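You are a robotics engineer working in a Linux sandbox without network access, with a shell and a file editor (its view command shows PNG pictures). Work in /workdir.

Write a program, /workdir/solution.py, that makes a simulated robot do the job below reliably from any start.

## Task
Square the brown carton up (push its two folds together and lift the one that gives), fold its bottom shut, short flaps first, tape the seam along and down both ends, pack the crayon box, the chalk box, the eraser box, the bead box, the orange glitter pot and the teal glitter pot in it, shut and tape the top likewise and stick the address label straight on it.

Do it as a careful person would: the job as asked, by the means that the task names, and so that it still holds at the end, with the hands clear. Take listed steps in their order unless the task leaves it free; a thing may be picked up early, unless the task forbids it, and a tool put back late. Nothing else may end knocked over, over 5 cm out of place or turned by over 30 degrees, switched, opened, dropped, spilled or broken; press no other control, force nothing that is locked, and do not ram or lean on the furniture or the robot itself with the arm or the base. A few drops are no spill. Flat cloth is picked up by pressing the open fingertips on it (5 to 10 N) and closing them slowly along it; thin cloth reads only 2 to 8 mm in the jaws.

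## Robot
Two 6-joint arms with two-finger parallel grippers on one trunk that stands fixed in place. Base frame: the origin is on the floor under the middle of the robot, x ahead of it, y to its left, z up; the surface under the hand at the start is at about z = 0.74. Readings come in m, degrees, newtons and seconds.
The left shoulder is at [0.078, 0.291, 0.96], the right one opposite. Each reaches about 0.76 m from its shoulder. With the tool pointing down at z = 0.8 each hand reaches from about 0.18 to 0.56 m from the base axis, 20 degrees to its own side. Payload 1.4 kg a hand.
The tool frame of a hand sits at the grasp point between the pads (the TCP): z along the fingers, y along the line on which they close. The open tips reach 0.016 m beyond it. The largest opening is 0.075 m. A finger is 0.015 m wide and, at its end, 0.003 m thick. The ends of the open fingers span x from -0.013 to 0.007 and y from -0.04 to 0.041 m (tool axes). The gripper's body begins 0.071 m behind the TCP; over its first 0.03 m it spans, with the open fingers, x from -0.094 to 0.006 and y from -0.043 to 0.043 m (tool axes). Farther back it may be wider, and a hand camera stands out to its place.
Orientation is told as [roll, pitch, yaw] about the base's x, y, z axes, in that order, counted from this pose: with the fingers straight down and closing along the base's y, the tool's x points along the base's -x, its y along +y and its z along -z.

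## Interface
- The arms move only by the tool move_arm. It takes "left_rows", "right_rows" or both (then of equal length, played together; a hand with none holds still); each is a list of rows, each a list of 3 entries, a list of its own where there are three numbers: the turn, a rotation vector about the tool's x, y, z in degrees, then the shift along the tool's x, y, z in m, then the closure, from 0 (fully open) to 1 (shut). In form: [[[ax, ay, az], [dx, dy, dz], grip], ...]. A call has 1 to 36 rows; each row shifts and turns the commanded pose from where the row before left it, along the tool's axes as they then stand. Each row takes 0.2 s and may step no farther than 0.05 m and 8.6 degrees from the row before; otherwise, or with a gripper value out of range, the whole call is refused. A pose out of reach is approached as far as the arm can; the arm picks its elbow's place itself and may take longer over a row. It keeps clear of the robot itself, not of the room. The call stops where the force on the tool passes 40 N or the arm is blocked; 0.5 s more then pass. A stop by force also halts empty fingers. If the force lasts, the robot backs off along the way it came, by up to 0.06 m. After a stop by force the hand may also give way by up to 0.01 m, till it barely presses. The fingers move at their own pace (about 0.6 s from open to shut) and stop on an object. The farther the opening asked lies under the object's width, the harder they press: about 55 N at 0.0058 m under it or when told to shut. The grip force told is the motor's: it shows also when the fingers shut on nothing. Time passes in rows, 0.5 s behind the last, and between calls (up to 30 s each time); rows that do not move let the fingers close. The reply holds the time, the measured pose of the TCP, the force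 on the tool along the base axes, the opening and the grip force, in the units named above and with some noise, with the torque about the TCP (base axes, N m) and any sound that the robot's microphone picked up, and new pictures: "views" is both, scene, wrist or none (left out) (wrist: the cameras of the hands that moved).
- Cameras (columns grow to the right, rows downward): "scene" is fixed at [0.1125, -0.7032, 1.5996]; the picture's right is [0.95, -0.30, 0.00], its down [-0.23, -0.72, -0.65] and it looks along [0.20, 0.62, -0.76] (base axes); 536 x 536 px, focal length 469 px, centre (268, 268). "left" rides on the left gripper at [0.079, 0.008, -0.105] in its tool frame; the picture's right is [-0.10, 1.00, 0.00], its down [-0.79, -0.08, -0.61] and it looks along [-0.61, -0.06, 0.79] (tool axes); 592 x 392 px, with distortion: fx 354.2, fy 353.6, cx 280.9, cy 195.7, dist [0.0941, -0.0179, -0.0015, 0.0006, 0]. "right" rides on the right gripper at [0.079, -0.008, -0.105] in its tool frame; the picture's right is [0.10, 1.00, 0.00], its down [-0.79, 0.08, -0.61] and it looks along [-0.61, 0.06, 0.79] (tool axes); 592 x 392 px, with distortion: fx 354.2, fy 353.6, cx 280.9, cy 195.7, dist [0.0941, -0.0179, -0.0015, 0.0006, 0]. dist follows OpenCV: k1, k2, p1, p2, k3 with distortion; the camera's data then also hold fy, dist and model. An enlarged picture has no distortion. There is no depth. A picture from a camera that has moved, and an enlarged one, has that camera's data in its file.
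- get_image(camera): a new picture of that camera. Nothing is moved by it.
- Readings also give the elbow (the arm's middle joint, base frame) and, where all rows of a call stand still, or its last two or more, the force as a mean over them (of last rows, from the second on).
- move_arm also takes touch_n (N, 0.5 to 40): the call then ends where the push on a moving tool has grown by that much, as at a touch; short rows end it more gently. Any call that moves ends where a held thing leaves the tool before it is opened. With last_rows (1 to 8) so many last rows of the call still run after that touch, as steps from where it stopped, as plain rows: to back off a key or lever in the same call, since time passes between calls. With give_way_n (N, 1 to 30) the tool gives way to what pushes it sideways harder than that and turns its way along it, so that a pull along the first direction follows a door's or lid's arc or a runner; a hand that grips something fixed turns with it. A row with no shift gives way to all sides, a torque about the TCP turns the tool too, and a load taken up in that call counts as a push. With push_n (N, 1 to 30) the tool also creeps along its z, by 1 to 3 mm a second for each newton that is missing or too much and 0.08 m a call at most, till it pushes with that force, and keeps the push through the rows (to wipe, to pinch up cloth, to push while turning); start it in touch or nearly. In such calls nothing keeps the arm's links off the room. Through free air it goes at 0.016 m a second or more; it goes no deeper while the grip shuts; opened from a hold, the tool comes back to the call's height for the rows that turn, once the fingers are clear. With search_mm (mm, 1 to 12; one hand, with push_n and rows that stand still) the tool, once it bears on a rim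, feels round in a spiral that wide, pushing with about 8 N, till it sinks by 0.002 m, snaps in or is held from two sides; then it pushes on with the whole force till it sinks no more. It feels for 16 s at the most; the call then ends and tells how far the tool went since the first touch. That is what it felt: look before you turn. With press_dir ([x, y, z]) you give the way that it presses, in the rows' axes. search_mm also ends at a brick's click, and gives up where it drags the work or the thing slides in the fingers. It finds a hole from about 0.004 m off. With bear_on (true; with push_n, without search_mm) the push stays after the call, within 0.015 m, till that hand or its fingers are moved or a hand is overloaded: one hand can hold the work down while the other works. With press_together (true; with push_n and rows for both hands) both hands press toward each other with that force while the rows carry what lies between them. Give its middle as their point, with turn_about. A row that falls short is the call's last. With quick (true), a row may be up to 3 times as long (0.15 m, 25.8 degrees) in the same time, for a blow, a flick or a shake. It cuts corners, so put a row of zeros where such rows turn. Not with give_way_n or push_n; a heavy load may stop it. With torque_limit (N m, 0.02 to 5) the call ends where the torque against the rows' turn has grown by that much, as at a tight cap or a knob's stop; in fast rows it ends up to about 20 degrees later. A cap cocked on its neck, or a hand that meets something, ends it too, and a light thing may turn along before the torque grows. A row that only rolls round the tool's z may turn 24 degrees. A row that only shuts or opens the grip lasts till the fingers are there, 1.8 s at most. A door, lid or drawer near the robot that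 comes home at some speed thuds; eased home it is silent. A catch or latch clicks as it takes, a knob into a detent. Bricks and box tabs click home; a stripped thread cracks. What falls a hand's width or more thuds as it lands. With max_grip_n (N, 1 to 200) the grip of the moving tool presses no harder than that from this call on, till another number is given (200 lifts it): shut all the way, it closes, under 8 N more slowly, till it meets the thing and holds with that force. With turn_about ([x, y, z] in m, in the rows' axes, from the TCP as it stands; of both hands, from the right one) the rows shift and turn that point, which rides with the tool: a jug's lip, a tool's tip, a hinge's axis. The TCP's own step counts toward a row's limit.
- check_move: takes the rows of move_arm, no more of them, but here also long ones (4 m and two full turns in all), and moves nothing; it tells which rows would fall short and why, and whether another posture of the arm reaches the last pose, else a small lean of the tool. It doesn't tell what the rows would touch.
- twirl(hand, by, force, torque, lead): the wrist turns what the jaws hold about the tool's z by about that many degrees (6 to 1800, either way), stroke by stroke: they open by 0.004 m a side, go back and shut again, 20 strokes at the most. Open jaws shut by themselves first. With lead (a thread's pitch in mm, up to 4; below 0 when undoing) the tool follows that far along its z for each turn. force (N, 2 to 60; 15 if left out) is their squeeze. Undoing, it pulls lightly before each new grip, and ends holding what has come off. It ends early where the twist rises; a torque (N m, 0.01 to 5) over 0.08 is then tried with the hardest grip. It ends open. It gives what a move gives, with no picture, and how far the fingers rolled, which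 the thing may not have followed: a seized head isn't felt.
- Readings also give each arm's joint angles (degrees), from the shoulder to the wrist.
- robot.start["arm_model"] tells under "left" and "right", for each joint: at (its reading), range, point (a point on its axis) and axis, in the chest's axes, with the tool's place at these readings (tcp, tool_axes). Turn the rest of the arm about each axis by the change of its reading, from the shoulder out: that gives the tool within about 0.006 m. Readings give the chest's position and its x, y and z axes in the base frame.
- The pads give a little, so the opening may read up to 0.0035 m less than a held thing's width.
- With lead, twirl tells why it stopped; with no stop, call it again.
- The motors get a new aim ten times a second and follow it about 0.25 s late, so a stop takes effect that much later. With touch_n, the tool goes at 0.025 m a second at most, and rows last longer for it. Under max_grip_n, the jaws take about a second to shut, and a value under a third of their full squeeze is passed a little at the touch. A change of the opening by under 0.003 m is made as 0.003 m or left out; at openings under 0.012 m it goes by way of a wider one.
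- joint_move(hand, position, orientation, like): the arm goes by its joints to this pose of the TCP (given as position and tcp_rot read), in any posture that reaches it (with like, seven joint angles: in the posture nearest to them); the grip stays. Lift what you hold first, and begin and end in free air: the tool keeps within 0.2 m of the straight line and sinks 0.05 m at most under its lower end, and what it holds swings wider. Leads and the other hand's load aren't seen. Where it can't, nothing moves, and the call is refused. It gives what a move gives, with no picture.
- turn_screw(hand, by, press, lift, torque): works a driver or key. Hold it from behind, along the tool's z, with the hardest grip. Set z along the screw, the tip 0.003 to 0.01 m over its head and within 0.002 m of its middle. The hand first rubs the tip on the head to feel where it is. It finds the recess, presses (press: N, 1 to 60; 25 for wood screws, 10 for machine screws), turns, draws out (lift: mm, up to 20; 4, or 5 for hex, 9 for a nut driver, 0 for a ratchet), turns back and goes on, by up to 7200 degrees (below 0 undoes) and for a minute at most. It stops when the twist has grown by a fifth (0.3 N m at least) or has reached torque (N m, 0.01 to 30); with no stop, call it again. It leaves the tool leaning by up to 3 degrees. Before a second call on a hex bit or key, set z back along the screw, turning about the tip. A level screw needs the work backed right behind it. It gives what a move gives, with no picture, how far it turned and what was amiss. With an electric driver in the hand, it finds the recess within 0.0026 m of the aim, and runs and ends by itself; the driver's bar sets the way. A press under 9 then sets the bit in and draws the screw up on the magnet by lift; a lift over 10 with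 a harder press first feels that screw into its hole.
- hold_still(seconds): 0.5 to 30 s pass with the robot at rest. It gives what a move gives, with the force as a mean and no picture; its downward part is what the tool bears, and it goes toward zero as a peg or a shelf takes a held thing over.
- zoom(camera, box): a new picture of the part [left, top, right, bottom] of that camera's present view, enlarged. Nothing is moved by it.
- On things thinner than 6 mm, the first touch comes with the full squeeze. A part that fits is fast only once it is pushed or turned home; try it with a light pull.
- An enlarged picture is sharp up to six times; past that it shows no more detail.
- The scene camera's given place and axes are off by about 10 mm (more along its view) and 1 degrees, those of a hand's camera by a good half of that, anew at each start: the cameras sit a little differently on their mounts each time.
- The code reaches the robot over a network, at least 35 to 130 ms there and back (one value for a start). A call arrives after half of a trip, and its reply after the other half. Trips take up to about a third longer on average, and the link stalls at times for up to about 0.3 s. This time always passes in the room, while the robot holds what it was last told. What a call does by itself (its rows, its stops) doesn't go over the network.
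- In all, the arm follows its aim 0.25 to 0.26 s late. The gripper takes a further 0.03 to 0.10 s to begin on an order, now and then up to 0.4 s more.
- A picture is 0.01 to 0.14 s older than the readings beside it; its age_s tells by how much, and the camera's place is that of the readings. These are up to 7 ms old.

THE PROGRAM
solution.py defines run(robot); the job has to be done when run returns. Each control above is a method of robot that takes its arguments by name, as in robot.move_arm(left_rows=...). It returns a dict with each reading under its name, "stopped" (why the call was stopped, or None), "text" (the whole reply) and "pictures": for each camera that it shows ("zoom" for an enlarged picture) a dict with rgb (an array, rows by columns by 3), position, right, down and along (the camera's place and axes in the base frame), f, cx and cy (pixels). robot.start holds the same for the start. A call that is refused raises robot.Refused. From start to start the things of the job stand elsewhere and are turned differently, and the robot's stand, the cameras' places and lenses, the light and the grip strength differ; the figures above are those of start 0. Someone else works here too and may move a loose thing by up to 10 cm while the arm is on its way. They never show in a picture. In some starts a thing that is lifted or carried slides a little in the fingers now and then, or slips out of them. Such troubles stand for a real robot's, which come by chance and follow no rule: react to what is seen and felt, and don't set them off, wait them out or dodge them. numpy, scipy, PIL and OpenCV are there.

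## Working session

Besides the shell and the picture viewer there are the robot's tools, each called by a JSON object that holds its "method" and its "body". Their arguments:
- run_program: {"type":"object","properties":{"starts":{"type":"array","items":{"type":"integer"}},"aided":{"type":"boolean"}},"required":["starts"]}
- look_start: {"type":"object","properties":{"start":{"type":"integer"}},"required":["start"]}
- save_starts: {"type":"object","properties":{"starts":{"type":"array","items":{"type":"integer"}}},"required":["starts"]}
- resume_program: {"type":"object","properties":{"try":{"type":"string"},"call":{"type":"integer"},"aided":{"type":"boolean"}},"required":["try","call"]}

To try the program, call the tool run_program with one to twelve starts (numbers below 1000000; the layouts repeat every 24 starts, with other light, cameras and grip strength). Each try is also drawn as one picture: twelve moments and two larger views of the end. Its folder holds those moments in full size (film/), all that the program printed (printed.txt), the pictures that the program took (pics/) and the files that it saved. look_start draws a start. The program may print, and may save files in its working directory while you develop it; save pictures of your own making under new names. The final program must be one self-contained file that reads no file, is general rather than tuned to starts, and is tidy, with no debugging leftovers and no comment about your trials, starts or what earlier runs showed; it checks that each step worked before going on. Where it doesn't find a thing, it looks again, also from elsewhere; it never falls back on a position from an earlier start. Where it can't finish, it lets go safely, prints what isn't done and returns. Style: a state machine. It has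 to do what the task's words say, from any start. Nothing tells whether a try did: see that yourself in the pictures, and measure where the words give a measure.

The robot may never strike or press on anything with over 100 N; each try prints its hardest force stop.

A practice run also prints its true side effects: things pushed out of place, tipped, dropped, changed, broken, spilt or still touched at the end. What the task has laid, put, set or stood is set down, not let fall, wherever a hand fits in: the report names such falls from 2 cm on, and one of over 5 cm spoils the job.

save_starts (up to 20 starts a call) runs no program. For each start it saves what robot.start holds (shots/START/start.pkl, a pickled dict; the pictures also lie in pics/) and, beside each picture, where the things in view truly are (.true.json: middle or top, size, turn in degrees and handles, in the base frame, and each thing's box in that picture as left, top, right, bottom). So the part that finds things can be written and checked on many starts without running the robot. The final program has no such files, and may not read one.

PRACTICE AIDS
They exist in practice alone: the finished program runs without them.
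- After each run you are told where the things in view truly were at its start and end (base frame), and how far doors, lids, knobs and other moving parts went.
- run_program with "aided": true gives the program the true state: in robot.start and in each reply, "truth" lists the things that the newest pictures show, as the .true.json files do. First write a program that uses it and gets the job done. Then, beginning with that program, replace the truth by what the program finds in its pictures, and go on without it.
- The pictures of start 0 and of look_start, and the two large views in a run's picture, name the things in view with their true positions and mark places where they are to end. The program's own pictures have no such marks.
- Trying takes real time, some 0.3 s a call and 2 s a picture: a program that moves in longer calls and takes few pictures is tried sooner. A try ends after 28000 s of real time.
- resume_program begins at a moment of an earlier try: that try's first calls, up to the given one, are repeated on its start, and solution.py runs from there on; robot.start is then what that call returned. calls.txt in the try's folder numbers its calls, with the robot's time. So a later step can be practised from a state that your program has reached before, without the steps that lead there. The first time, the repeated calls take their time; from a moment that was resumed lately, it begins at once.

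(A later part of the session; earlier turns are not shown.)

{"method": "resume_program", "body": {"try": "063_start14", "call": 208, "aided": true}}

```text
start 14: the program ran to its end; ended at 409 s after 31 calls; force stops 0; side effects: mailing back bottom is still touched; mailing front bottom is still touched; mailing gun is still touched; picture: runs/064_start14/film.png
truly, at the start (base frame, m): brown carton middle [0.458, 0.111, 0.742], turned -97.0 degrees; crayon box middle [0.397, 0.357, 0.75], turned -139.0 degrees; brown carton inside top [0.419, 0.116, 0.818], turned -97.0 degrees; chalk box middle [0.515, 0.395, 0.752], turned -133.0 degrees; eraser box middle [0.652, 0.281, 0.754], turned -88.0 degrees; bead box middle [0.668, 0.488, 0.755], turned 157.0 degrees; orange glitter pot middle [0.612, 0.379, 0.761], turned -89.0 degrees; teal glitter pot middle [0.458, 0.507, 0.761], turned 27.0 degrees; address label middle [0.58, -0.406, 0.815], turned -89.0 degrees; brown carton back bottom flap middle [0.357, -0.027, 0.751], turned to 0.0 degrees (shut 90.0, open 0.0); brown carton back wall middle [0.44, -0.037, 0.751], turned to 178.0 degrees (shut 90.0, open 0.0); brown carton front bottom flap middle [0.375, 0.122, 0.742], turned to 0.0 degrees (shut 90.0, open 0.0); brown carton left bottom flap middle [0.383, 0.151, 0.748], turned to 0.0 degrees (shut 90.0, open 0.0); brown carton left wall middle [0.462, 0.141, 0.748], turned to 2.0 degrees (shut 90.0, open 0.0); brown carton back top flap middle [0.523, -0.048, 0.751], turned to 0.0 degrees (shut 90.0, open 0.0); brown carton front top flap middle [0.542, 0.101, 0.742], turned to 0.0 degrees (shut 90.0, open 0.0)
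truly, at the end (base frame, m): brown carton middle [0.417, -0.05, 0.861], turned -57.0 degrees; crayon box middle [0.397, 0.357, 0.75], turned -139.0 degrees; brown carton inside top [0.481, -0.009, 0.901], turned -57.0 degrees; chalk box middle [0.515, 0.395, 0.752], turned -133.0 degrees; eraser box middle [0.652, 0.281, 0.754], turned -88.0 degrees; bead box middle [0.668, 0.488, 0.755], turned 157.0 degrees; orange glitter pot middle [0.612, 0.379, 0.761], turned -89.0 degrees; teal glitter pot middle [0.458, 0.507, 0.761], turned 27.0 degrees; address label middle [0.58, -0.406, 0.815], turned -89.0 degrees; brown carton left bottom flap middle [0.443, 0.053, 0.903], turned to 90.0 degrees (shut 90.0, open 0.0); brown carton left wall middle [0.421, 0.084, 0.861], turned to 92.4 degrees (shut 90.0, open 0.0); red tape gun middle [0.372, -0.255, 0.834], turned -66.0 degrees; brown carton back bottom flap middle [0.51, 0.018, 0.907], turned to 90.0 degrees (shut 90.0, open 0.0); brown carton front bottom flap middle [0.449, -0.03, 0.907], turned to 90.3 degrees (shut 90.0, open 0.0); brown carton back wall middle [0.542, 0.039, 0.861], turned to 87.6 degrees (shut 90.0, open 0.0); brown carton left top flap middle [0.421, 0.084, 0.782], turned to -1.3 degrees (shut 90.0, open 0.0)
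truly, parts that move: brown carton back bottom flap turns from 90 (shut) to 0 (open) degrees: 0 at the start, -10.3 to 90.3 on the way, 90 at the end; brown carton back wall turns from 90 (shut) to 0 (open) degrees: 178 at the start, 87.5 to 178 on the way, 87.6 at the end; brown carton front bottom flap turns from 90 (shut) to 0 (open) degrees: 0 at the start, -0.5 to 90.3 on the way, 90.3 at the end; brown carton left bottom flap turns from 90 (shut) to 0 (open) degrees: 0 at the start, 0 to 118.9 on the way, 90 at the end; brown carton left wall turns from 90 (shut) to 0 (open) degrees: 2 at the start, 2 to 92.5 on the way, 92.4 at the end; brown carton back top flap turns from 90 (shut) to 0 (open) degrees: 0 at the start, 0 to 0.6 on the way, 0.3 at the end; brown carton front top flap turns from 90 (shut) to 0 (open) degrees: 0 at the start, 0 to 0 on the way, 0 at the end; brown carton left top flap turns from 90 (shut) to 0 (open) degrees: -1.3 at the start, -1.3 to -1.3 on the way, -1.3 at the end
```

```bash
cd /workdir && dev/l.sh 3 0.7
```

```text
/workdir/runs/064_start14
   #210 g  Kb:90 Fb:90 Lb:90 Rb:90
   gun 81 [0.51, -0.237, 0.772] -7.0 8 [[0.415, -0.243, 0.774]]
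rest [ 0.37  -0.255  0.74 ] -65.99999999991661 35.92215682891728
#217 t375 at r (454,-247,744) e(1,0,-1) r(0,-1,0) f(1,0,-5) w48
#218 t376 shut r (454,-247,744) e(1,0,-1) r(0,-1,0) f(1,0,-5) w22
#224 t385 put r (330,-213,745) e(-2,-1,0) r(0,0,0) f(1,0,-1) w22
   #227 put  Kb:90 Fb:90 Lb:90 Rb:90
   gun 225 [0.369, -0.257, 0.769] -66.0 0 [[0.315, -0.178, 0.769]]
room 35.82165958088633
#233 t402 at r (327,-216,742) e(-4,-2,-3) r(0,0,0) f(0,0,-1) w49
#234 t404 shut r (327,-215,742) e(-3,-1,-3) r(0,0,0) f(0,1,-1) w22
#238 t409 lift l (441,44,919) e(2,-8,10) r(-3,-2,-1) f(3,-2,-16) w70 | r (334,-212,807) e(3,2,2) r(0,0,0) f(-1,1,1) w22
   #239 lift2  Kb:90 Fb:90 Lb:90
   gun 239 [0.372, -0.255, 0.834] -66.0 1 [[0.319, -0.177, 0.834]]
[ 0.375 -0.254  0.805] -66.04775156054922
== held #239 t409 wall 88
end #239 t409 wall 88
```

View /workdir/tmp/m.png

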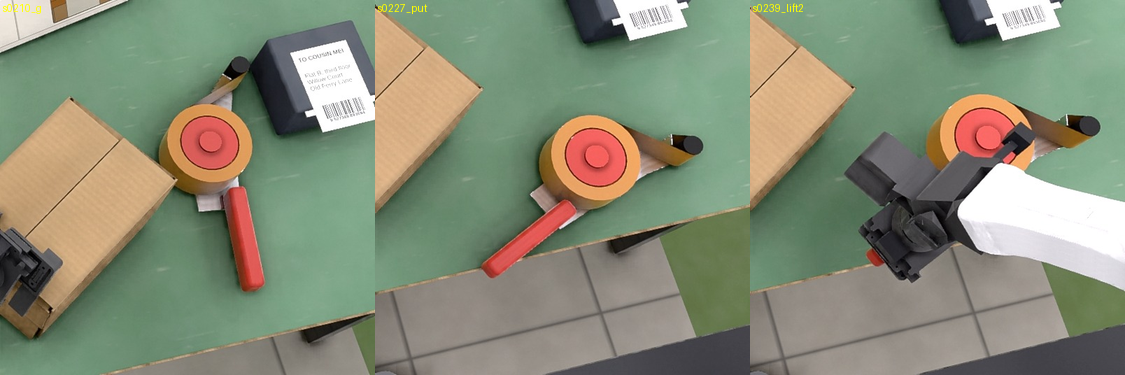

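```bash
cd /workdir
cat > dev/x44.py <<'E'
def roller(r,B):
    G=r.pose@r.held; p=B.local(G@ROLLER); n=B.R.T@G.R[:,0]; return '%s lam %.0f'%(ints(1000*p),angle_of(-n[2],-n[0]))
def experiment(job, body, state):
    C=job.C; mark(body,C); r=body.right; H=r.held
    B=level(*C.pose.p[:2],C.pose.p[2]+.0485,C.pose.yaw+180); E=.1085; R=.012
    at=lambda x,z,lam: gun_on(B,x,z,lam)@H.inverse()
    F=lambda fx,fz: B.R@vec(fx,0,fz)
    def dbg(t,p=None):
        arms(t+' '+roller(r,B)); snap(t,(B@vec(-.05,0,0)) if p is None else p,.16)
    why_=body.ease('right',stack([at(*k) for k in ((-E-R-.025,-.045,-25),(-E-R,-.045,-25),(-E-R,0,-15),(-E,R,0),(-.04,R,15),(0,R,20))]),[C.hull],partner=body.left.q); log(ints(why_))
    body.approach('right',at(-E-R-.025,-.045,-25),None,0); dbg('before')
    body.move(right=[at(-E-R,-.045,-25),F(3,0)],speed=.03); dbg('touch')
    body.move(right=[F(5,0),F(5,0)]); dbg('press')
    body.move(right=[(at(-E-R,-.02,-20),F(4,0)),(at(-E-R,0,-15),F(4,0))],speed=.03); dbg('up')
    body.move(right=[(at(-E-R*.7,R*.7,-8),F(3,-3)),(at(-E,R,0),F(0,-5)),at(-.06,R,10)],speed=.03); dbg('top')
    body.move(right=[at(-.02,R,15)],speed=.03); dbg('mid')
    checkpoint('mid')
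E
cat dev/fold.py dev/gunlib.py dev/x44.py > tmp/e.py; dev/b.sh tmp/e.py runs/064_start14/ck_0239_held.pkl
```

```text
resume: runs/064_start14/ck_0239_held.pkl
```

{"method": "resume_program", "body": {"try": "064_start14", "call": 239, "aided": true}}

```text
start 14: the program ran to its end; ended at 436 s after 14 calls; force stops 0; side effects: mailing back bottom is still touched; mailing front bottom is still touched; mailing gun is still touched; picture: runs/065_start14/film.png
truly, at the start (base frame, m): brown carton middle [0.458, 0.111, 0.742], turned -97.0 degrees; crayon box middle [0.397, 0.357, 0.75], turned -139.0 degrees; brown carton inside top [0.419, 0.116, 0.818], turned -97.0 degrees; chalk box middle [0.515, 0.395, 0.752], turned -133.0 degrees; eraser box middle [0.652, 0.281, 0.754], turned -88.0 degrees; bead box middle [0.668, 0.488, 0.755], turned 157.0 degrees; orange glitter pot middle [0.612, 0.379, 0.761], turned -89.0 degrees; teal glitter pot middle [0.458, 0.507, 0.761], turned 27.0 degrees; address label middle [0.58, -0.406, 0.815], turned -89.0 degrees; brown carton back bottom flap middle [0.357, -0.027, 0.751], turned to 0.0 degrees (shut 90.0, open 0.0); brown carton back wall middle [0.44, -0.037, 0.751], turned to 178.0 degrees (shut 90.0, open 0.0); brown carton front bottom flap middle [0.375, 0.122, 0.742], turned to 0.0 degrees (shut 90.0, open 0.0); brown carton left bottom flap middle [0.383, 0.151, 0.748], turned to 0.0 degrees (shut 90.0, open 0.0); brown carton left wall middle [0.462, 0.141, 0.748], turned to 2.0 degrees (shut 90.0, open 0.0); brown carton back top flap middle [0.523, -0.048, 0.751], turned to 0.0 degrees (shut 90.0, open 0.0); brown carton front top flap middle [0.542, 0.101, 0.742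], turned to 0.0 degrees (shut 90.0, open 0.0)
truly, at the end (base frame, m): brown carton middle [0.376, -0.016, 0.861], turned -65.0 degrees; crayon box middle [0.397, 0.357, 0.75], turned -139.0 degrees; brown carton inside top [0.445, 0.017, 0.901], turned -65.0 degrees; chalk box middle [0.515, 0.395, 0.752], turned -133.0 degrees; eraser box middle [0.652, 0.281, 0.754], turned -88.0 degrees; bead box middle [0.668, 0.488, 0.755], turned 157.0 degrees; orange glitter pot middle [0.612, 0.379, 0.761], turned -89.0 degrees; teal glitter pot middle [0.458, 0.507, 0.761], turned 27.0 degrees; address label middle [0.58, -0.406, 0.815], turned -89.0 degrees; brown carton left bottom flap middle [0.416, 0.083, 0.903], turned to 89.9 degrees (shut 90.0, open 0.0); brown carton back bottom flap middle [0.478, 0.039, 0.908], turned to 88.7 degrees (shut 90.0, open 0.0); brown carton front bottom flap middle [0.41, 0.0, 0.907], turned to 90.2 degrees (shut 90.0, open 0.0); red tape gun middle [0.502, -0.078, 1.028], turned -81.0 degrees; brown carton left wall middle [0.399, 0.117, 0.861], turned to 92.4 degrees (shut 90.0, open 0.0); brown carton back wall middle [0.512, 0.055, 0.861], turned to 87.6 degrees (shut 90.0, open 0.0); brown carton right bottom flap middle [0.471, -0.043, 0.903], turned to 89.9 degrees (shut 90.0, open 0.0)
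truly, parts that move: brown carton back bottom flap turns from 90 (shut) to 0 (open) degrees: 0 at the start, 0 to 90.3 on the way, 88.7 at the end; brown carton back wall turns from 90 (shut) to 0 (open) degrees: 178 at the start, 87.6 to 178 on the way, 87.6 at the end; brown carton front bottom flap turns from 90 (shut) to 0 (open) degrees: 0 at the start, 0 to 90.3 on the way, 90.2 at the end; brown carton left bottom flap turns from 90 (shut) to 0 (open) degrees: 0 at the start, 0 to 90 on the way, 89.9 at the end; brown carton left wall turns from 90 (shut) to 0 (open) degrees: 2 at the start, 2 to 92.4 on the way, 92.4 at the end; brown carton back top flap turns from 90 (shut) to 0 (open) degrees: 0 at the start, 0 to 0 on the way, 0 at the end; brown carton front top flap turns from 90 (shut) to 0 (open) degrees: 0 at the start, 0 to 1.4 on the way, 1.4 at the end; brown carton right bottom flap turns from 90 (shut) to 0 (open) degrees: 90 at the start, 89.9 to 90 on the way, 89.9 at the end
```

```bash
cd /workdir && dev/l.sh 3 0.8
```

```text
/workdir/runs/065_start14
(23,-2,-2,1,1,1)
#242 t419 before (-145,-1,-45) lam -25 l (442,45,919) e(2,-8,10) r(-3,-2,-1) f(3,-2,-16) w70 | r (642,-203,1026) e(1,0,0) r(0,0,0) f(1,2,-1) w22
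   #243 before  Kb:90 Fb:90 Lb:90
#244 t422 touch (-117,0,-53) lam -25 l (442,45,919) e(2,-8,10) r(-3,-2,-1) f(3,-2,-16) w70 | r (628,-180,1017) e(1,3,-9) r(0,1,0) f(-1,4,0) w22
   #245 touch  Kb:90 Fb:90 Lb:90
#246 t423 press (-118,0,-53) lam -25 l (442,45,919) e(2,-8,10) r(-3,-2,-1) f(3,-2,-16) w70 | r (628,-179,1017) e(0,3,-9) r(0,0,1) f(-2,5,0) w22
   #247 press  Kb:90 Fb:90 Lb:90
  #248 t426 move_arm !!  heard: rip
#248 t426 up (-116,4,-13) lam -16 l (442,45,919) e(2,-8,10) r(-3,-2,-1) f(3,-2,-16) w70 | r (611,-156,1073) e(0,1,-14) r(0,1,1) f(-1,4,-2) w22
   #249 up  Kb:90 Fb:90 Lb:90
#250 t433 top (-108,39,-32) lam 16 l (442,45,919) e(2,-8,10) r(-3,-2,-1) f(3,-2,-16) w70 | r (543,-70,1065) e(10,-32,-51) r(-10,4,-5) f(-5,3,4) w22
   #251 top  Kb:90 Fb:90 Lb:90 Rb:90
  #252 t435 move_arm !!  heard: rip
#252 t435 mid (-76,45,-27) lam 22 l (442,45,919) e(3,-8,10) r(-3,-2,-1) f(2,-1,-15) w70 | r (511,-27,1065) e(9,-37,-50) r(-11,4,-6) f(-3,4,1) w22
   #253 mid  Kb:89 Fb:90 Lb:90 Rb:90
== mid #253 t435 wall 56
end #253 t435 wall 56
```

View /workdir/tmp/m.png

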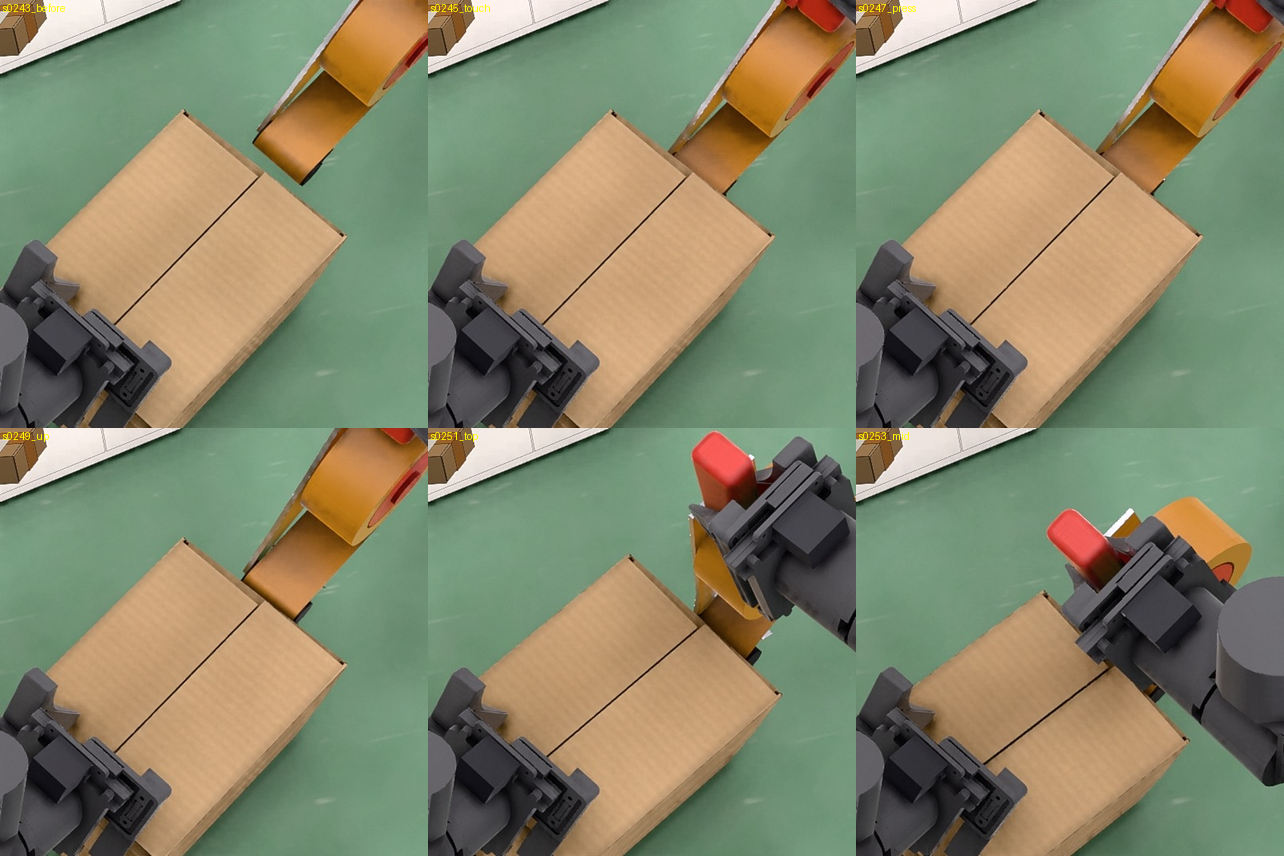

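```bash
cd /workdir
cat > dev/x44.py <<'E'
def roller(r,B):
    G=r.pose@r.held; p=B.local(G@ROLLER); n=B.R.T@G.R[:,0]; return '%s lam %.0f side %.0f'%(ints(1000*p),angle_of(-n[2],-n[0]),57*(B.R.T@G.R[:,2])[2])
def experiment(job, body, state):
    C=job.C; mark(body,C); r=body.right; H=r.held
    B=level(*C.pose.p[:2],C.pose.p[2]+.0485,C.pose.yaw+180); E=.1085; R=.012
    at=lambda x,z,lam: gun_on(B,x,z,lam)@H.inverse()
    F=lambda fx,fz: B.R@vec(fx,0,fz)
    def dbg(t,p=None):
        arms(t+' '+roller(r,B),['right']); snap(t,(B@vec(-.0,0,0)) if p is None else p,.17)
    job.__dict__.setdefault('more',np.zeros(3))
    def roll(*way):
        for x,z,lam,fx,fz in way:
            body.move(right=(at(x,z,lam),F(fx,fz)+job.more),speed=.05)
            G=r.pose@H; short=B@vec(x,0,z)-G@ROLLER; n=unit(F(fx,fz))
            w=r.wanting; job.more=job.more+.7*w; job.more-=n*(job.more@n)*(1 if n.any() else 0); job.more*=min(1,8/norm(job.more))
            log('  #%d'%SPY.calls,ints(vec(x*1000,z*1000,lam)),roller(r,B),'more',np.round(B.R.T@job.more,1),'felt',ints(B.R.T@r.felt))
    if state=='held':
        body.approach('right',at(-E-R-.025,-.045,-25),None,0)
        roll((-E-R,-.045,-25,3,0),(-E-R,-.045,-25,4,0),(-E-R,-.03,-22,3,0),(-E-R,-.015,-20,3,0),(-E-R,0,-15,2,0),(-E-R,.015,-10,0,0),(-E-R+.003,.025,-5,0,0)); dbg('up')
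        roll((-E+.005,.025,0,0,0),(-E+.02,.02,5,0,0),(-E+.03,R,8,0,-3),(-.06,R,12,0,-5),(-.04,R,15,0,-5)); dbg('top')
        checkpoint('mid'); state='mid'
    if state=='mid':
        body.move(left=[FREE,body.left.aimed.shifted(.05*Z)],speed=.08); dbg('left off')
        body.travel('left',Pose(vec(.3,.3,1.0),DOWN)); dbg('away'); keep(body.look('left'),'l')
        checkpoint('away')
E
cat dev/fold.py dev/gunlib.py dev/x44.py > tmp/e.py; dev/b.sh tmp/e.py runs/064_start14/ck_0239_held.pkl
```

```text
resume: runs/064_start14/ck_0239_held.pkl
```

{"method": "resume_program", "body": {"try": "064_start14", "call": 239, "aided": true}}

```text
start 14: the program ran to its end; ended at 443 s after 23 calls; force stops 0; side effects: mailing gun is still touched; picture: runs/066_start14/film.png
truly, at the start (base frame, m): brown carton middle [0.458, 0.111, 0.742], turned -97.0 degrees; crayon box middle [0.397, 0.357, 0.75], turned -139.0 degrees; brown carton inside top [0.419, 0.116, 0.818], turned -97.0 degrees; chalk box middle [0.515, 0.395, 0.752], turned -133.0 degrees; eraser box middle [0.652, 0.281, 0.754], turned -88.0 degrees; bead box middle [0.668, 0.488, 0.755], turned 157.0 degrees; orange glitter pot middle [0.612, 0.379, 0.761], turned -89.0 degrees; teal glitter pot middle [0.458, 0.507, 0.761], turned 27.0 degrees; address label middle [0.58, -0.406, 0.815], turned -89.0 degrees; brown carton back bottom flap middle [0.357, -0.027, 0.751], turned to 0.0 degrees (shut 90.0, open 0.0); brown carton back wall middle [0.44, -0.037, 0.751], turned to 178.0 degrees (shut 90.0, open 0.0); brown carton front bottom flap middle [0.375, 0.122, 0.742], turned to 0.0 degrees (shut 90.0, open 0.0); brown carton left bottom flap middle [0.383,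 0.151, 0.748], turned to 0.0 degrees (shut 90.0, open 0.0); brown carton left wall middle [0.462, 0.141, 0.748], turned to 2.0 degrees (shut 90.0, open 0.0); brown carton back top flap middle [0.523, -0.048, 0.751], turned to 0.0 degrees (shut 90.0, open 0.0); brown carton front top flap middle [0.542, 0.101, 0.742], turned to 0.0 degrees (shut 90.0, open 0.0)
truly, at the end (base frame, m): brown carton middle [0.415, -0.049, 0.861], turned -57.0 degrees; crayon box middle [0.397, 0.357, 0.75], turned -139.0 degrees; brown carton inside top [0.48, -0.008, 0.901], turned -57.0 degrees; chalk box middle [0.515, 0.395, 0.752], turned -133.0 degrees; eraser box middle [0.652, 0.281, 0.754], turned -88.0 degrees; bead box middle [0.668, 0.488, 0.755], turned 157.0 degrees; orange glitter pot middle [0.612, 0.379, 0.761], turned -89.0 degrees; teal glitter pot middle [0.458, 0.507, 0.761], turned 27.0 degrees; address label middle [0.58, -0.406, 0.815], turned -89.0 degrees; red tape gun middle [0.512, -0.051, 1.071], turned -54.0 degrees; brown carton back bottom flap middle [0.509, 0.018, 0.907], turned to 90.2 degrees (shut 90.0, open 0.0); brown carton front bottom flap middle [0.448, -0.029, 0.907], turned to 90.3 degrees (shut 90.0, open 0.0); brown carton left bottom flap middle [0.443, 0.053, 0.903], turned to 90.0 degrees (shut 90.0, open 0.0); brown carton back wall middle [0.541, 0.039, 0.861], turned to 87.6 degrees (shut 90.0, open 0.0); brown carton left wall middle [0.421, 0.085, 0.861], turned to 92.4 degrees (shut 90.0, open 0.0); brown carton left top flap middle [0.42, 0.085, 0.782], turned to -1.3 degrees (shut 90.0, open 0.0)
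truly, parts that move: brown carton back bottom flap turns from 90 (shut) to 0 (open) degrees: 0 at the start, 0 to 90.2 on the way, 90.2 at the end; brown carton back wall turns from 90 (shut) to 0 (open) degrees: 178 at the start, 87.6 to 178 on the way, 87.6 at the end; brown carton front bottom flap turns from 90 (shut) to 0 (open) degrees: 0 at the start, 0 to 90.3 on the way, 90.3 at the end; brown carton left bottom flap turns from 90 (shut) to 0 (open) degrees: 0 at the start, 0 to 90 on the way, 90 at the end; brown carton left wall turns from 90 (shut) to 0 (open) degrees: 2 at the start, 2 to 92.4 on the way, 92.4 at the end; brown carton back top flap turns from 90 (shut) to 0 (open) degrees: 0 at the start, 0 to 0 on the way, 0 at the end; brown carton front top flap turns from 90 (shut) to 0 (open) degrees: 0 at the start, 0 to 0 on the way, 0 at the end; brown carton left top flap turns from 90 (shut) to 0 (open) degrees: -1.3 at the start, -1.3 to -1.3 on the way, -1.3 at the end
```

```bash
cd /workdir && dev/l.sh 3 0.8
```

```text
/workdir/runs/066_start14
  #244 (-120,-45,-25) (-116,1,-53) lam -26 side 1 more [-0.   0.7  0.7] felt (3,-2,0)
  #245 (-120,-45,-25) (-116,0,-53) lam -26 side 1 more [-0.   1.6  1.4] felt (4,-1,0)
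  #246 t424 move_arm !!  heard: rip
  #246 (-120,-30,-22) (-116,4,-38) lam -23 side 1 more [-0.   1.6  1.5] felt (3,-1,-1)
  #247 (-120,-15,-20) (-115,4,-23) lam -21 side 1 more [-0.   1.6  1.5] felt (3,-1,-1)
  #248 (-120,0,-15) (-115,4,-10) lam -16 side 1 more [-0.   1.4  0.9] felt (3,-1,-2)
  #249 (-120,15,-10) (-113,5,5) lam -11 side 1 more [-0.3  1.5  1. ] felt (0,-1,-2)
  #250 (-118,25,-5) (-114,6,12) lam -6 side 2 more [-0.4  2.1  2.1] felt (0,0,0)
#250 t428 up (-114,6,12) lam -6 side 2 r (591,-128,1109) e(-1,1,-14) r(0,2,0) f(0,0,0) w22
   #251 up  Kb:90 Fb:90 Lb:90
  #252 (-104,25,0) (-103,2,23) lam -0 side 1 more [-0.4  1.6  1.9] felt (0,-1,-2)
  #253 (-88,20,5) (-88,-1,20) lam 5 side 0 more [-0.5  1.9  2.3] felt (-1,0,0)
  #254 (-78,12,8) (-86,3,13) lam 9 side 1 more [-0.2  0.6  0. ] felt (0,-1,-2)
  #255 t434 move_arm !!  heard: snap, rip
  #255 (-60,12,12) (-68,0,14) lam 13 side 0 more [ 0.1 -0.2 -0. ] felt (1,1,-3)
  #256 t436 move_arm !!  heard: rip
  #256 (-40,12,15) (-43,-1,14) lam 16 side -0 more [ 0. -1. -0.] felt (1,1,-3)
#256 t436 top (-43,-1,14) lam 16 side -0 r (513,-7,1117) e(1,0,2) r(0,-1,0) f(-1,0,-3) w22
   #257 top  Kb:90 Fb:90 Lb:90
== mid #257 t436 wall 58
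#258 t438 left off (-43,-1,14) lam 16 side -0 r (513,-7,1117) e(1,0,2) r(0,-1,0) f(-1,0,-3) w22
   #259 left off  Kb:90 Fb:90 Lb:90 Rb:90
#260 t443 away (-43,-1,14) lam 16 side -0 r (513,-7,1117) e(0,0,2) r(0,-1,-1) f(-1,0,-3) w22
   #261 away  Kb:90 Fb:90 Lb:90 Rb:90
== away #262 t443 wall 73
end #262 t443 wall 73
```

View /workdir/tmp/m.png

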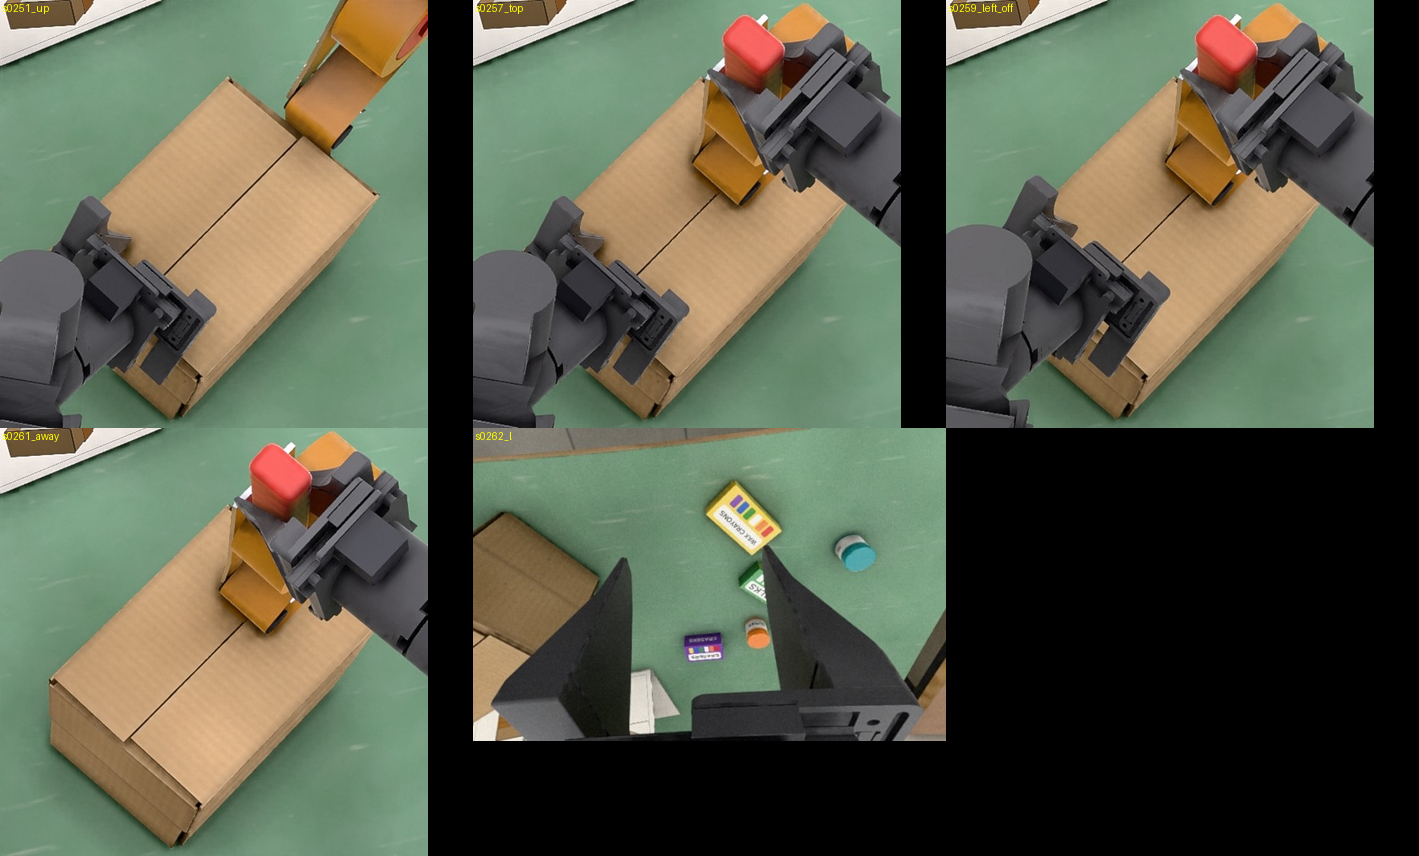

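```bash
cd /workdir && ls runs/066_start14/film; python3 - <<'E'
import cv2
im=cv2.imread('runs/066_start14/film.png'); print(im.shape)
h=im.shape[0]; cv2.imwrite('tmp/m.png',im[int(h*.52):])
E
```

```text
00_409s.png
01_409s.png
02_409s.png
03_431s.png
04_431s.png
05_431s.png
06_431s.png
07_431s.png
08_431s.png
09_443s.png
10_443s.png
11_443s.png
(1000, 1280, 3)
```

View /workdir/tmp/m.png

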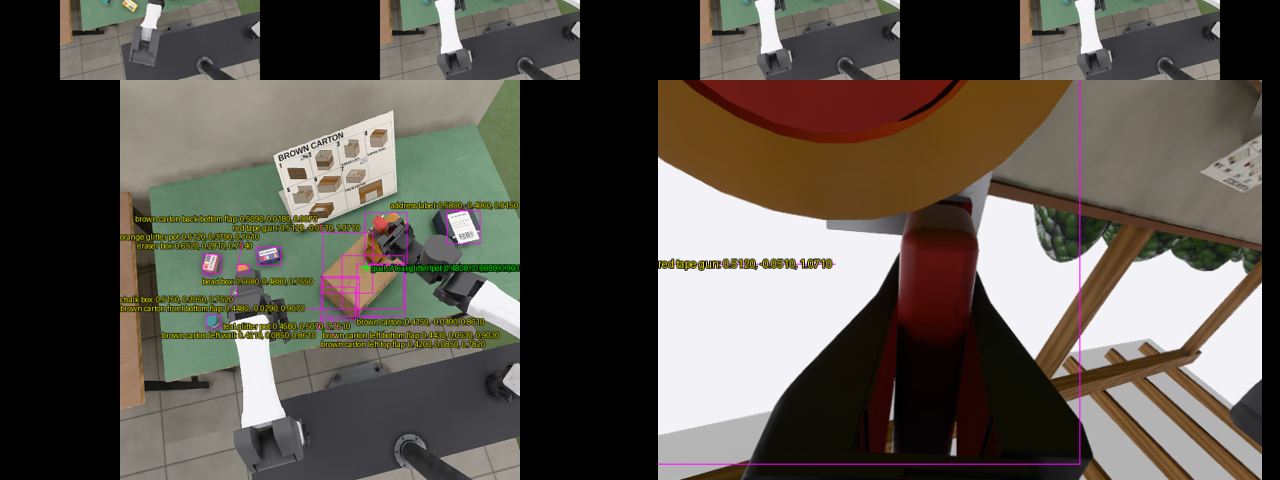

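```bash
cd /workdir && cat >> dev/x44.py <<'E'
        state='away'
    def inspect(tag,target,dist=.22,toward=-80,tilt=35):
        Rs=np.array([pointing(t,ti,ro) for t in range(-120,61,15) for ti in range(0,80,10) for ro in range(-180,180,20)])
        P=[body.viewpoint('left',target,dist,R_) for R_ in Rs]; e=body.ease('left',stack(P),body.outlines,partner=r.q,width=.075)
        look=np.array([(p@body.eye('left')).R[:,2] for p in P])@pointing(toward,tilt)[:,2]
        k=(np.minimum(e,22)+60*look).argmax(); log('inspect',e[k],look[k]); body.travel('left',P[k],0); keep(body.look('left'),tag)
    if state=='away':
        inspect('behind',B@vec(-.08,0,0),.24,-110,55)
        way=[(0,R,22,0,-5),(.04,R,28,0,-5),(.08,R,35,0,-5),(E-.005,R,42,0,-4),(E+R,R*.7,48,0,0),(E+R+.002,-.005,53,0,0),(E+R,-.015,56,-3,0),(E+R,-.03,58,-3,0),(E+R,-.048,58,-3,0)]
        qs=r.angles(stack([at(*k[:3]) for k in way[::2]])); log(ints(room_in_joints(qs)))
        p=B@vec(-.02,-.058,.002); P=tip_at(p,ATTITUDES); e=np.min([body.ease('left',P,[TABLE_TOP],touched=[C.hull],partner=q,width=0) for q in list(qs)+[r.q]],0)
        k=(np.minimum(e,20)-20*ATTITUDES[:,2,2]).argmax(); L=tip_at(p,ATTITUDES[k]); log('hold',e[k],L.R[:,2])
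        body.approach('left',L.shifted(.03*Z),1,0); body.move(left=[L,-12*Z],speed=.06); dbg('hold')
        roll(*way[:4]); dbg('edge'); roll(*way[4:]); dbg('down'); checkpoint('down'); state='down'
    if state=='down':
        for lam in (50,42,35,28,20):
            roll((E+R,-.048,lam,-3,0))
        dbg('cut')
        body.move(right=[(at(E+R+.04,-.048,20),FREE),at(E+R+.05,.03,20)],speed=.05); dbg('off')
        body.move(left=[FREE,body.left.aimed.shifted(.05*Z)],speed=.08); body.travel('right',Pose(vec(.35,-.3,.95),r.aimed.R)); body.park('left'); dbg('end')
        inspect('near',B@vec(.11,0,-.03),.22,-50,60); checkpoint('taped')
E
cat dev/fold.py dev/gunlib.py dev/x44.py > tmp/e.py; dev/b.sh tmp/e.py runs/066_start14/ck_0262_away.pkl
```

```text
resume: runs/066_start14/ck_0262_away.pkl
```

{"method": "resume_program", "body": {"try": "066_start14", "call": 262, "aided": true}}

```text
start 14: the program ran to its end; ended at 451 s after 2 calls; force stops 0; side effects: mailing gun is still touched; mailing front bottom is still touched; picture: runs/067_start14/film.png
truly, at the start (base frame, m): brown carton middle [0.458, 0.111, 0.742], turned -97.0 degrees; crayon box middle [0.397, 0.357, 0.75], turned -139.0 degrees; brown carton inside top [0.419, 0.116, 0.818], turned -97.0 degrees; chalk box middle [0.515, 0.395, 0.752], turned -133.0 degrees; eraser box middle [0.652, 0.281, 0.754], turned -88.0 degrees; bead box middle [0.668, 0.488, 0.755], turned 157.0 degrees; orange glitter pot middle [0.612, 0.379, 0.761], turned -89.0 degrees; teal glitter pot middle [0.458, 0.507, 0.761], turned 27.0 degrees; address label middle [0.58, -0.406, 0.815], turned -89.0 degrees; brown carton back bottom flap middle [0.357, -0.027, 0.751], turned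 to 0.0 degrees (shut 90.0, open 0.0); brown carton back wall middle [0.44, -0.037, 0.751], turned to 178.0 degrees (shut 90.0, open 0.0); brown carton front bottom flap middle [0.375, 0.122, 0.742], turned to 0.0 degrees (shut 90.0, open 0.0); brown carton left bottom flap middle [0.383, 0.151, 0.748], turned to 0.0 degrees (shut 90.0, open 0.0); brown carton left wall middle [0.462, 0.141, 0.748], turned to 2.0 degrees (shut 90.0, open 0.0); brown carton back top flap middle [0.523, -0.048, 0.751], turned to 0.0 degrees (shut 90.0, open 0.0); brown carton front top flap middle [0.542, 0.101, 0.742], turned to 0.0 degrees (shut 90.0, open 0.0)
truly, at the end (base frame, m): brown carton middle [0.416, -0.05, 0.861], turned -57.0 degrees; crayon box middle [0.397, 0.357, 0.75], turned -139.0 degrees; brown carton inside top [0.481, -0.009, 0.901], turned -57.0 degrees; chalk box middle [0.515, 0.395, 0.752], turned -133.0 degrees; eraser box middle [0.652, 0.281, 0.754], turned -88.0 degrees; bead box middle [0.668, 0.488, 0.755], turned 157.0 degrees; orange glitter pot middle [0.612, 0.379, 0.761], turned -89.0 degrees; teal glitter pot middle [0.458, 0.507, 0.761], turned 27.0 degrees; address label middle [0.58, -0.406, 0.815], turned -89.0 degrees; brown carton back bottom flap middle [0.51, 0.018, 0.907], turned to 90.2 degrees (shut 90.0, open 0.0); red tape gun middle [0.511, -0.051, 1.071], turned -54.0 degrees; brown carton left bottom flap middle [0.443, 0.053, 0.903], turned to 90.0 degrees (shut 90.0, open 0.0); brown carton front bottom flap middle [0.448, -0.03, 0.907], turned to 90.3 degrees (shut 90.0, open 0.0); brown carton back wall middle [0.542, 0.038, 0.861], turned to 87.6 degrees (shut 90.0, open 0.0); brown carton left wall middle [0.421, 0.084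, 0.861], turned to 92.4 degrees (shut 90.0, open 0.0); brown carton back top flap middle [0.542, 0.038, 0.778], turned to 0.4 degrees (shut 90.0, open 0.0)
truly, parts that move: brown carton back bottom flap turns from 90 (shut) to 0 (open) degrees: 0 at the start, 0 to 90.2 on the way, 90.2 at the end; brown carton back wall turns from 90 (shut) to 0 (open) degrees: 178 at the start, 87.6 to 178 on the way, 87.6 at the end; brown carton front bottom flap turns from 90 (shut) to 0 (open) degrees: 0 at the start, 0 to 90.3 on the way, 90.3 at the end; brown carton left bottom flap turns from 90 (shut) to 0 (open) degrees: 0 at the start, 0 to 90 on the way, 90 at the end; brown carton left wall turns from 90 (shut) to 0 (open) degrees: 2 at the start, 2 to 92.4 on the way, 92.4 at the end; brown carton back top flap turns from 90 (shut) to 0 (open) degrees: 0 at the start, 0 to 0.4 on the way, 0.4 at the end; brown carton front top flap turns from 90 (shut) to 0 (open) degrees: 0 at the start, 0 to 0 on the way, 0 at the end; brown carton left top flap turns from 90 (shut) to 0 (open) degrees: -1.3 at the start, -1.3 to -1.3 on the way, -1.3 at the end
failed: y", line 768, in travel
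    raise Trouble(f"the {hand} arm cannot reach")
<run_path>.Trouble: the left arm cannot reach
```

```bash
cd /workdir && dev/l.sh 4 0.65
```

```text
/workdir/runs/067_start14
inspect -2.042529982732318 0.9762301540217727
(61,41,30,27,26)
hold -8.824296074873033 [ 0.159 -0.134 -0.978]
Traceback (most recent call last):
  File "solution.py", line 1224, in run
    experiment(job, job.body, state)
    ~~~~~~~~~~^^^^^^^^^^^^^^^^^^^^^^
  File "solution.py", line 1426, in experiment
    body.approach('left',L.shifted(.03*Z),1,0); body.move(left=[L,-12*Z],speed=.06); dbg('hold')
    ~~~~~~~~~~~~~^^^^^^^^^^^^^^^^^^^^^^^^^^^^^
  File "solution.py", line 794, in approach
    if self.travel(hand, drawn_back(pose, back), grip):
       ~~~~~~~~~~~^^^^^^^^^^^^^^^^^^^^^^^^^^^^^^^^^^^^
  File "solution.py", line 768, in travel
    raise Trouble(f"the {hand} arm cannot reach")
<run_path>.Trouble: the left arm cannot reach

end #264 t451 wall 14
```

View /workdir/tmp/m.png

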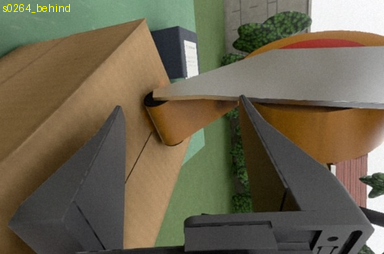

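```bash
cd /workdir && python3 - <<'E'
import cv2
im=cv2.imread('runs/067_start14/s0264_behind.jpg'); im=cv2.rotate(im[10:260,120:400],cv2.ROTATE_90_COUNTERCLOCKWISE); cv2.imwrite('tmp/m.png',cv2.resize(im,None,fx=3,fy=3,interpolation=cv2.INTER_CUBIC))
E
```

```text
(no output)
```

View /workdir/tmp/m.png

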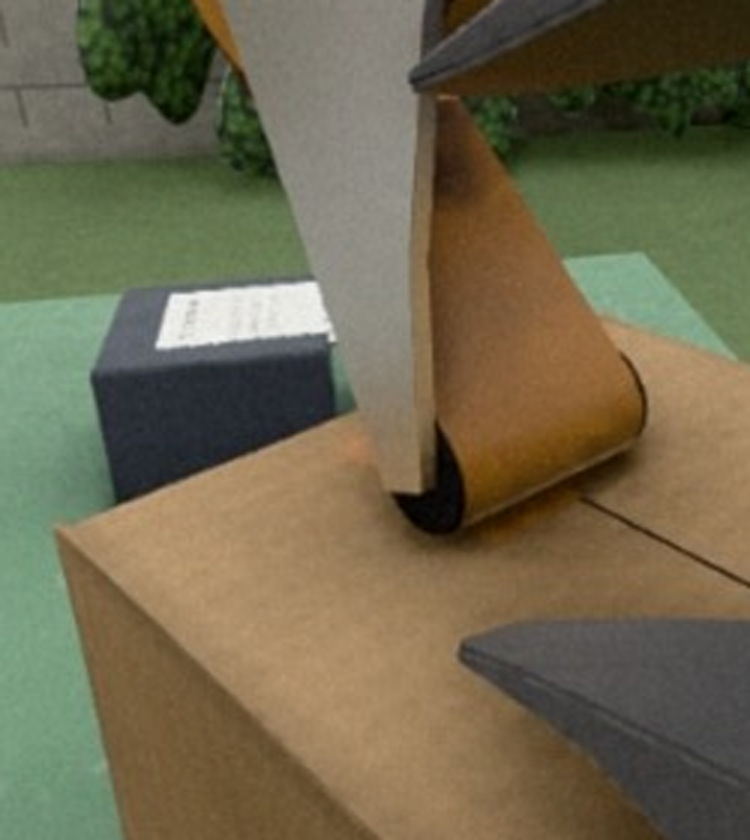

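```bash
cd /workdir && cat > dev/reach8.py <<'E'
import sys; sys.path.insert(0,'/workdir/dev')
from off import *
exec(open('/workdir/dev/gunlib.py').read())
b=fake_body(); r=b.right; r.width=.022
H=gun_grip(1,10).inverse(); holding(r,H)
for top in (.91,.837):
  for x,y in ((.48,-.006),(.48,-.06),(.44,0),(.44,-.06),(.52,0),(.48,.05)):
    row=[]
    for yaw in (-25,-40,-57,-70):
        B=level(x,y,top,yaw+180); box=block(B,(-.11,-.079,-.17),(.11,.079,0))
        W=[gun_on(B,px,pz,th)@H.inverse() for px,pz,th in ((-.122,-.05,-20),(-.04,.012,15),(.04,.012,25),(.11,.012,40),(.122,-.045,55),(.122,-.045,35))]
        e=b.ease('right',stack(W),[TABLE_TOP],width=.022); qs=r.angles(stack(W))
        best=(-99,)
        for px in (-.08,-.03,.03):
            P=tip_at(B@vec(px,-.058,.002),ATTITUDES); el=np.min([b.ease('left',P,[TABLE_TOP],touched=[box],partner=q,width=0) for q in qs[1:]],0)
            best=max(best,(el.max(),px,-ATTITUDES[el.argmax()][2,2]))
        row.append('R%3d@%d L%3d x%5.2f t%2d'%(e.min(),e.argmin(),best[0],best[1],np.degrees(np.arccos(best[2]))))
    print(top,x,y,' | '.join(row))
E
python3 dev/reach8.py
```

```text
0.91 0.48 -0.006 R  3@0 L 14 x-0.08 t59 | R 27@0 L  0 x 0.03 t59 | R 27@4 L -5 x 0.03 t59 | R 18@4 L -5 x 0.03 t23
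0.91 0.48 -0.06 R  1@0 L 14 x-0.08 t59 | R 21@0 L  4 x-0.03 t59 | R 29@4 L -5 x-0.03 t35 | R 20@4 L -5 x-0.03 t23
0.91 0.44 0 R 16@0 L 15 x-0.08 t59 | R 28@0 L -3 x 0.03 t59 | R 23@4 L -5 x 0.03 t35 | R 14@4 L -5 x-0.03 t11
0.91 0.44 -0.06 R 10@0 L 14 x-0.08 t59 | R 21@0 L  6 x-0.08 t59 | R 24@4 L -5 x 0.03 t47 | R 15@4 L -5 x-0.03 t35
0.91 0.52 0 R-38@0 L  4 x 0.03 t59 | R 27@0 L -3 x 0.03 t59 | R 31@4 L -5 x 0.03 t11 | R 14@4 L -5 x 0.03 t47
0.91 0.48 0.05 R-12@0 L  7 x-0.08 t59 | R 33@0 L -5 x 0.03 t59 | R 26@4 L -5 x 0.03 t47 | R-28@4 L -5 x-0.08 t59
0.837 0.48 -0.006 R -9@4 L 14 x-0.08 t59 | R  2@4 L  2 x 0.03 t59 | R  9@4 L -5 x 0.03 t47 | R 18@4 L -5 x-0.08 t35
0.837 0.48 -0.06 R -9@4 L 14 x-0.08 t59 | R  2@4 L  4 x-0.03 t59 | R  8@4 L -5 x-0.03 t35 | R 19@4 L -5 x 0.03 t47
0.837 0.44 0 R-28@4 L 15 x-0.08 t59 | R -9@4 L  3 x 0.03 t59 | R  3@4 L -5 x 0.03 t59 | R 14@4 L -5 x-0.03 t11
0.837 0.44 -0.06 R-28@4 L 14 x-0.08 t59 | R -9@4 L 10 x-0.08 t59 | R  3@4 L -5 x 0.03 t47 | R 15@4 L -5 x 0.03 t47
0.837 0.52 0 R-24@0 L  5 x-0.08 t59 | R  5@4 L  1 x 0.03 t59 | R 22@4 L -5 x-0.08 t35 | R 21@4 L -5 x-0.08 t35
0.837 0.48 0.05 R -9@4 L 14 x-0.08 t59 | R  2@4 L  0 x 0.03 t59 | R  9@4 L -5 x 0.03 t47 | R-21@4 L -5 x-0.08 t59
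```

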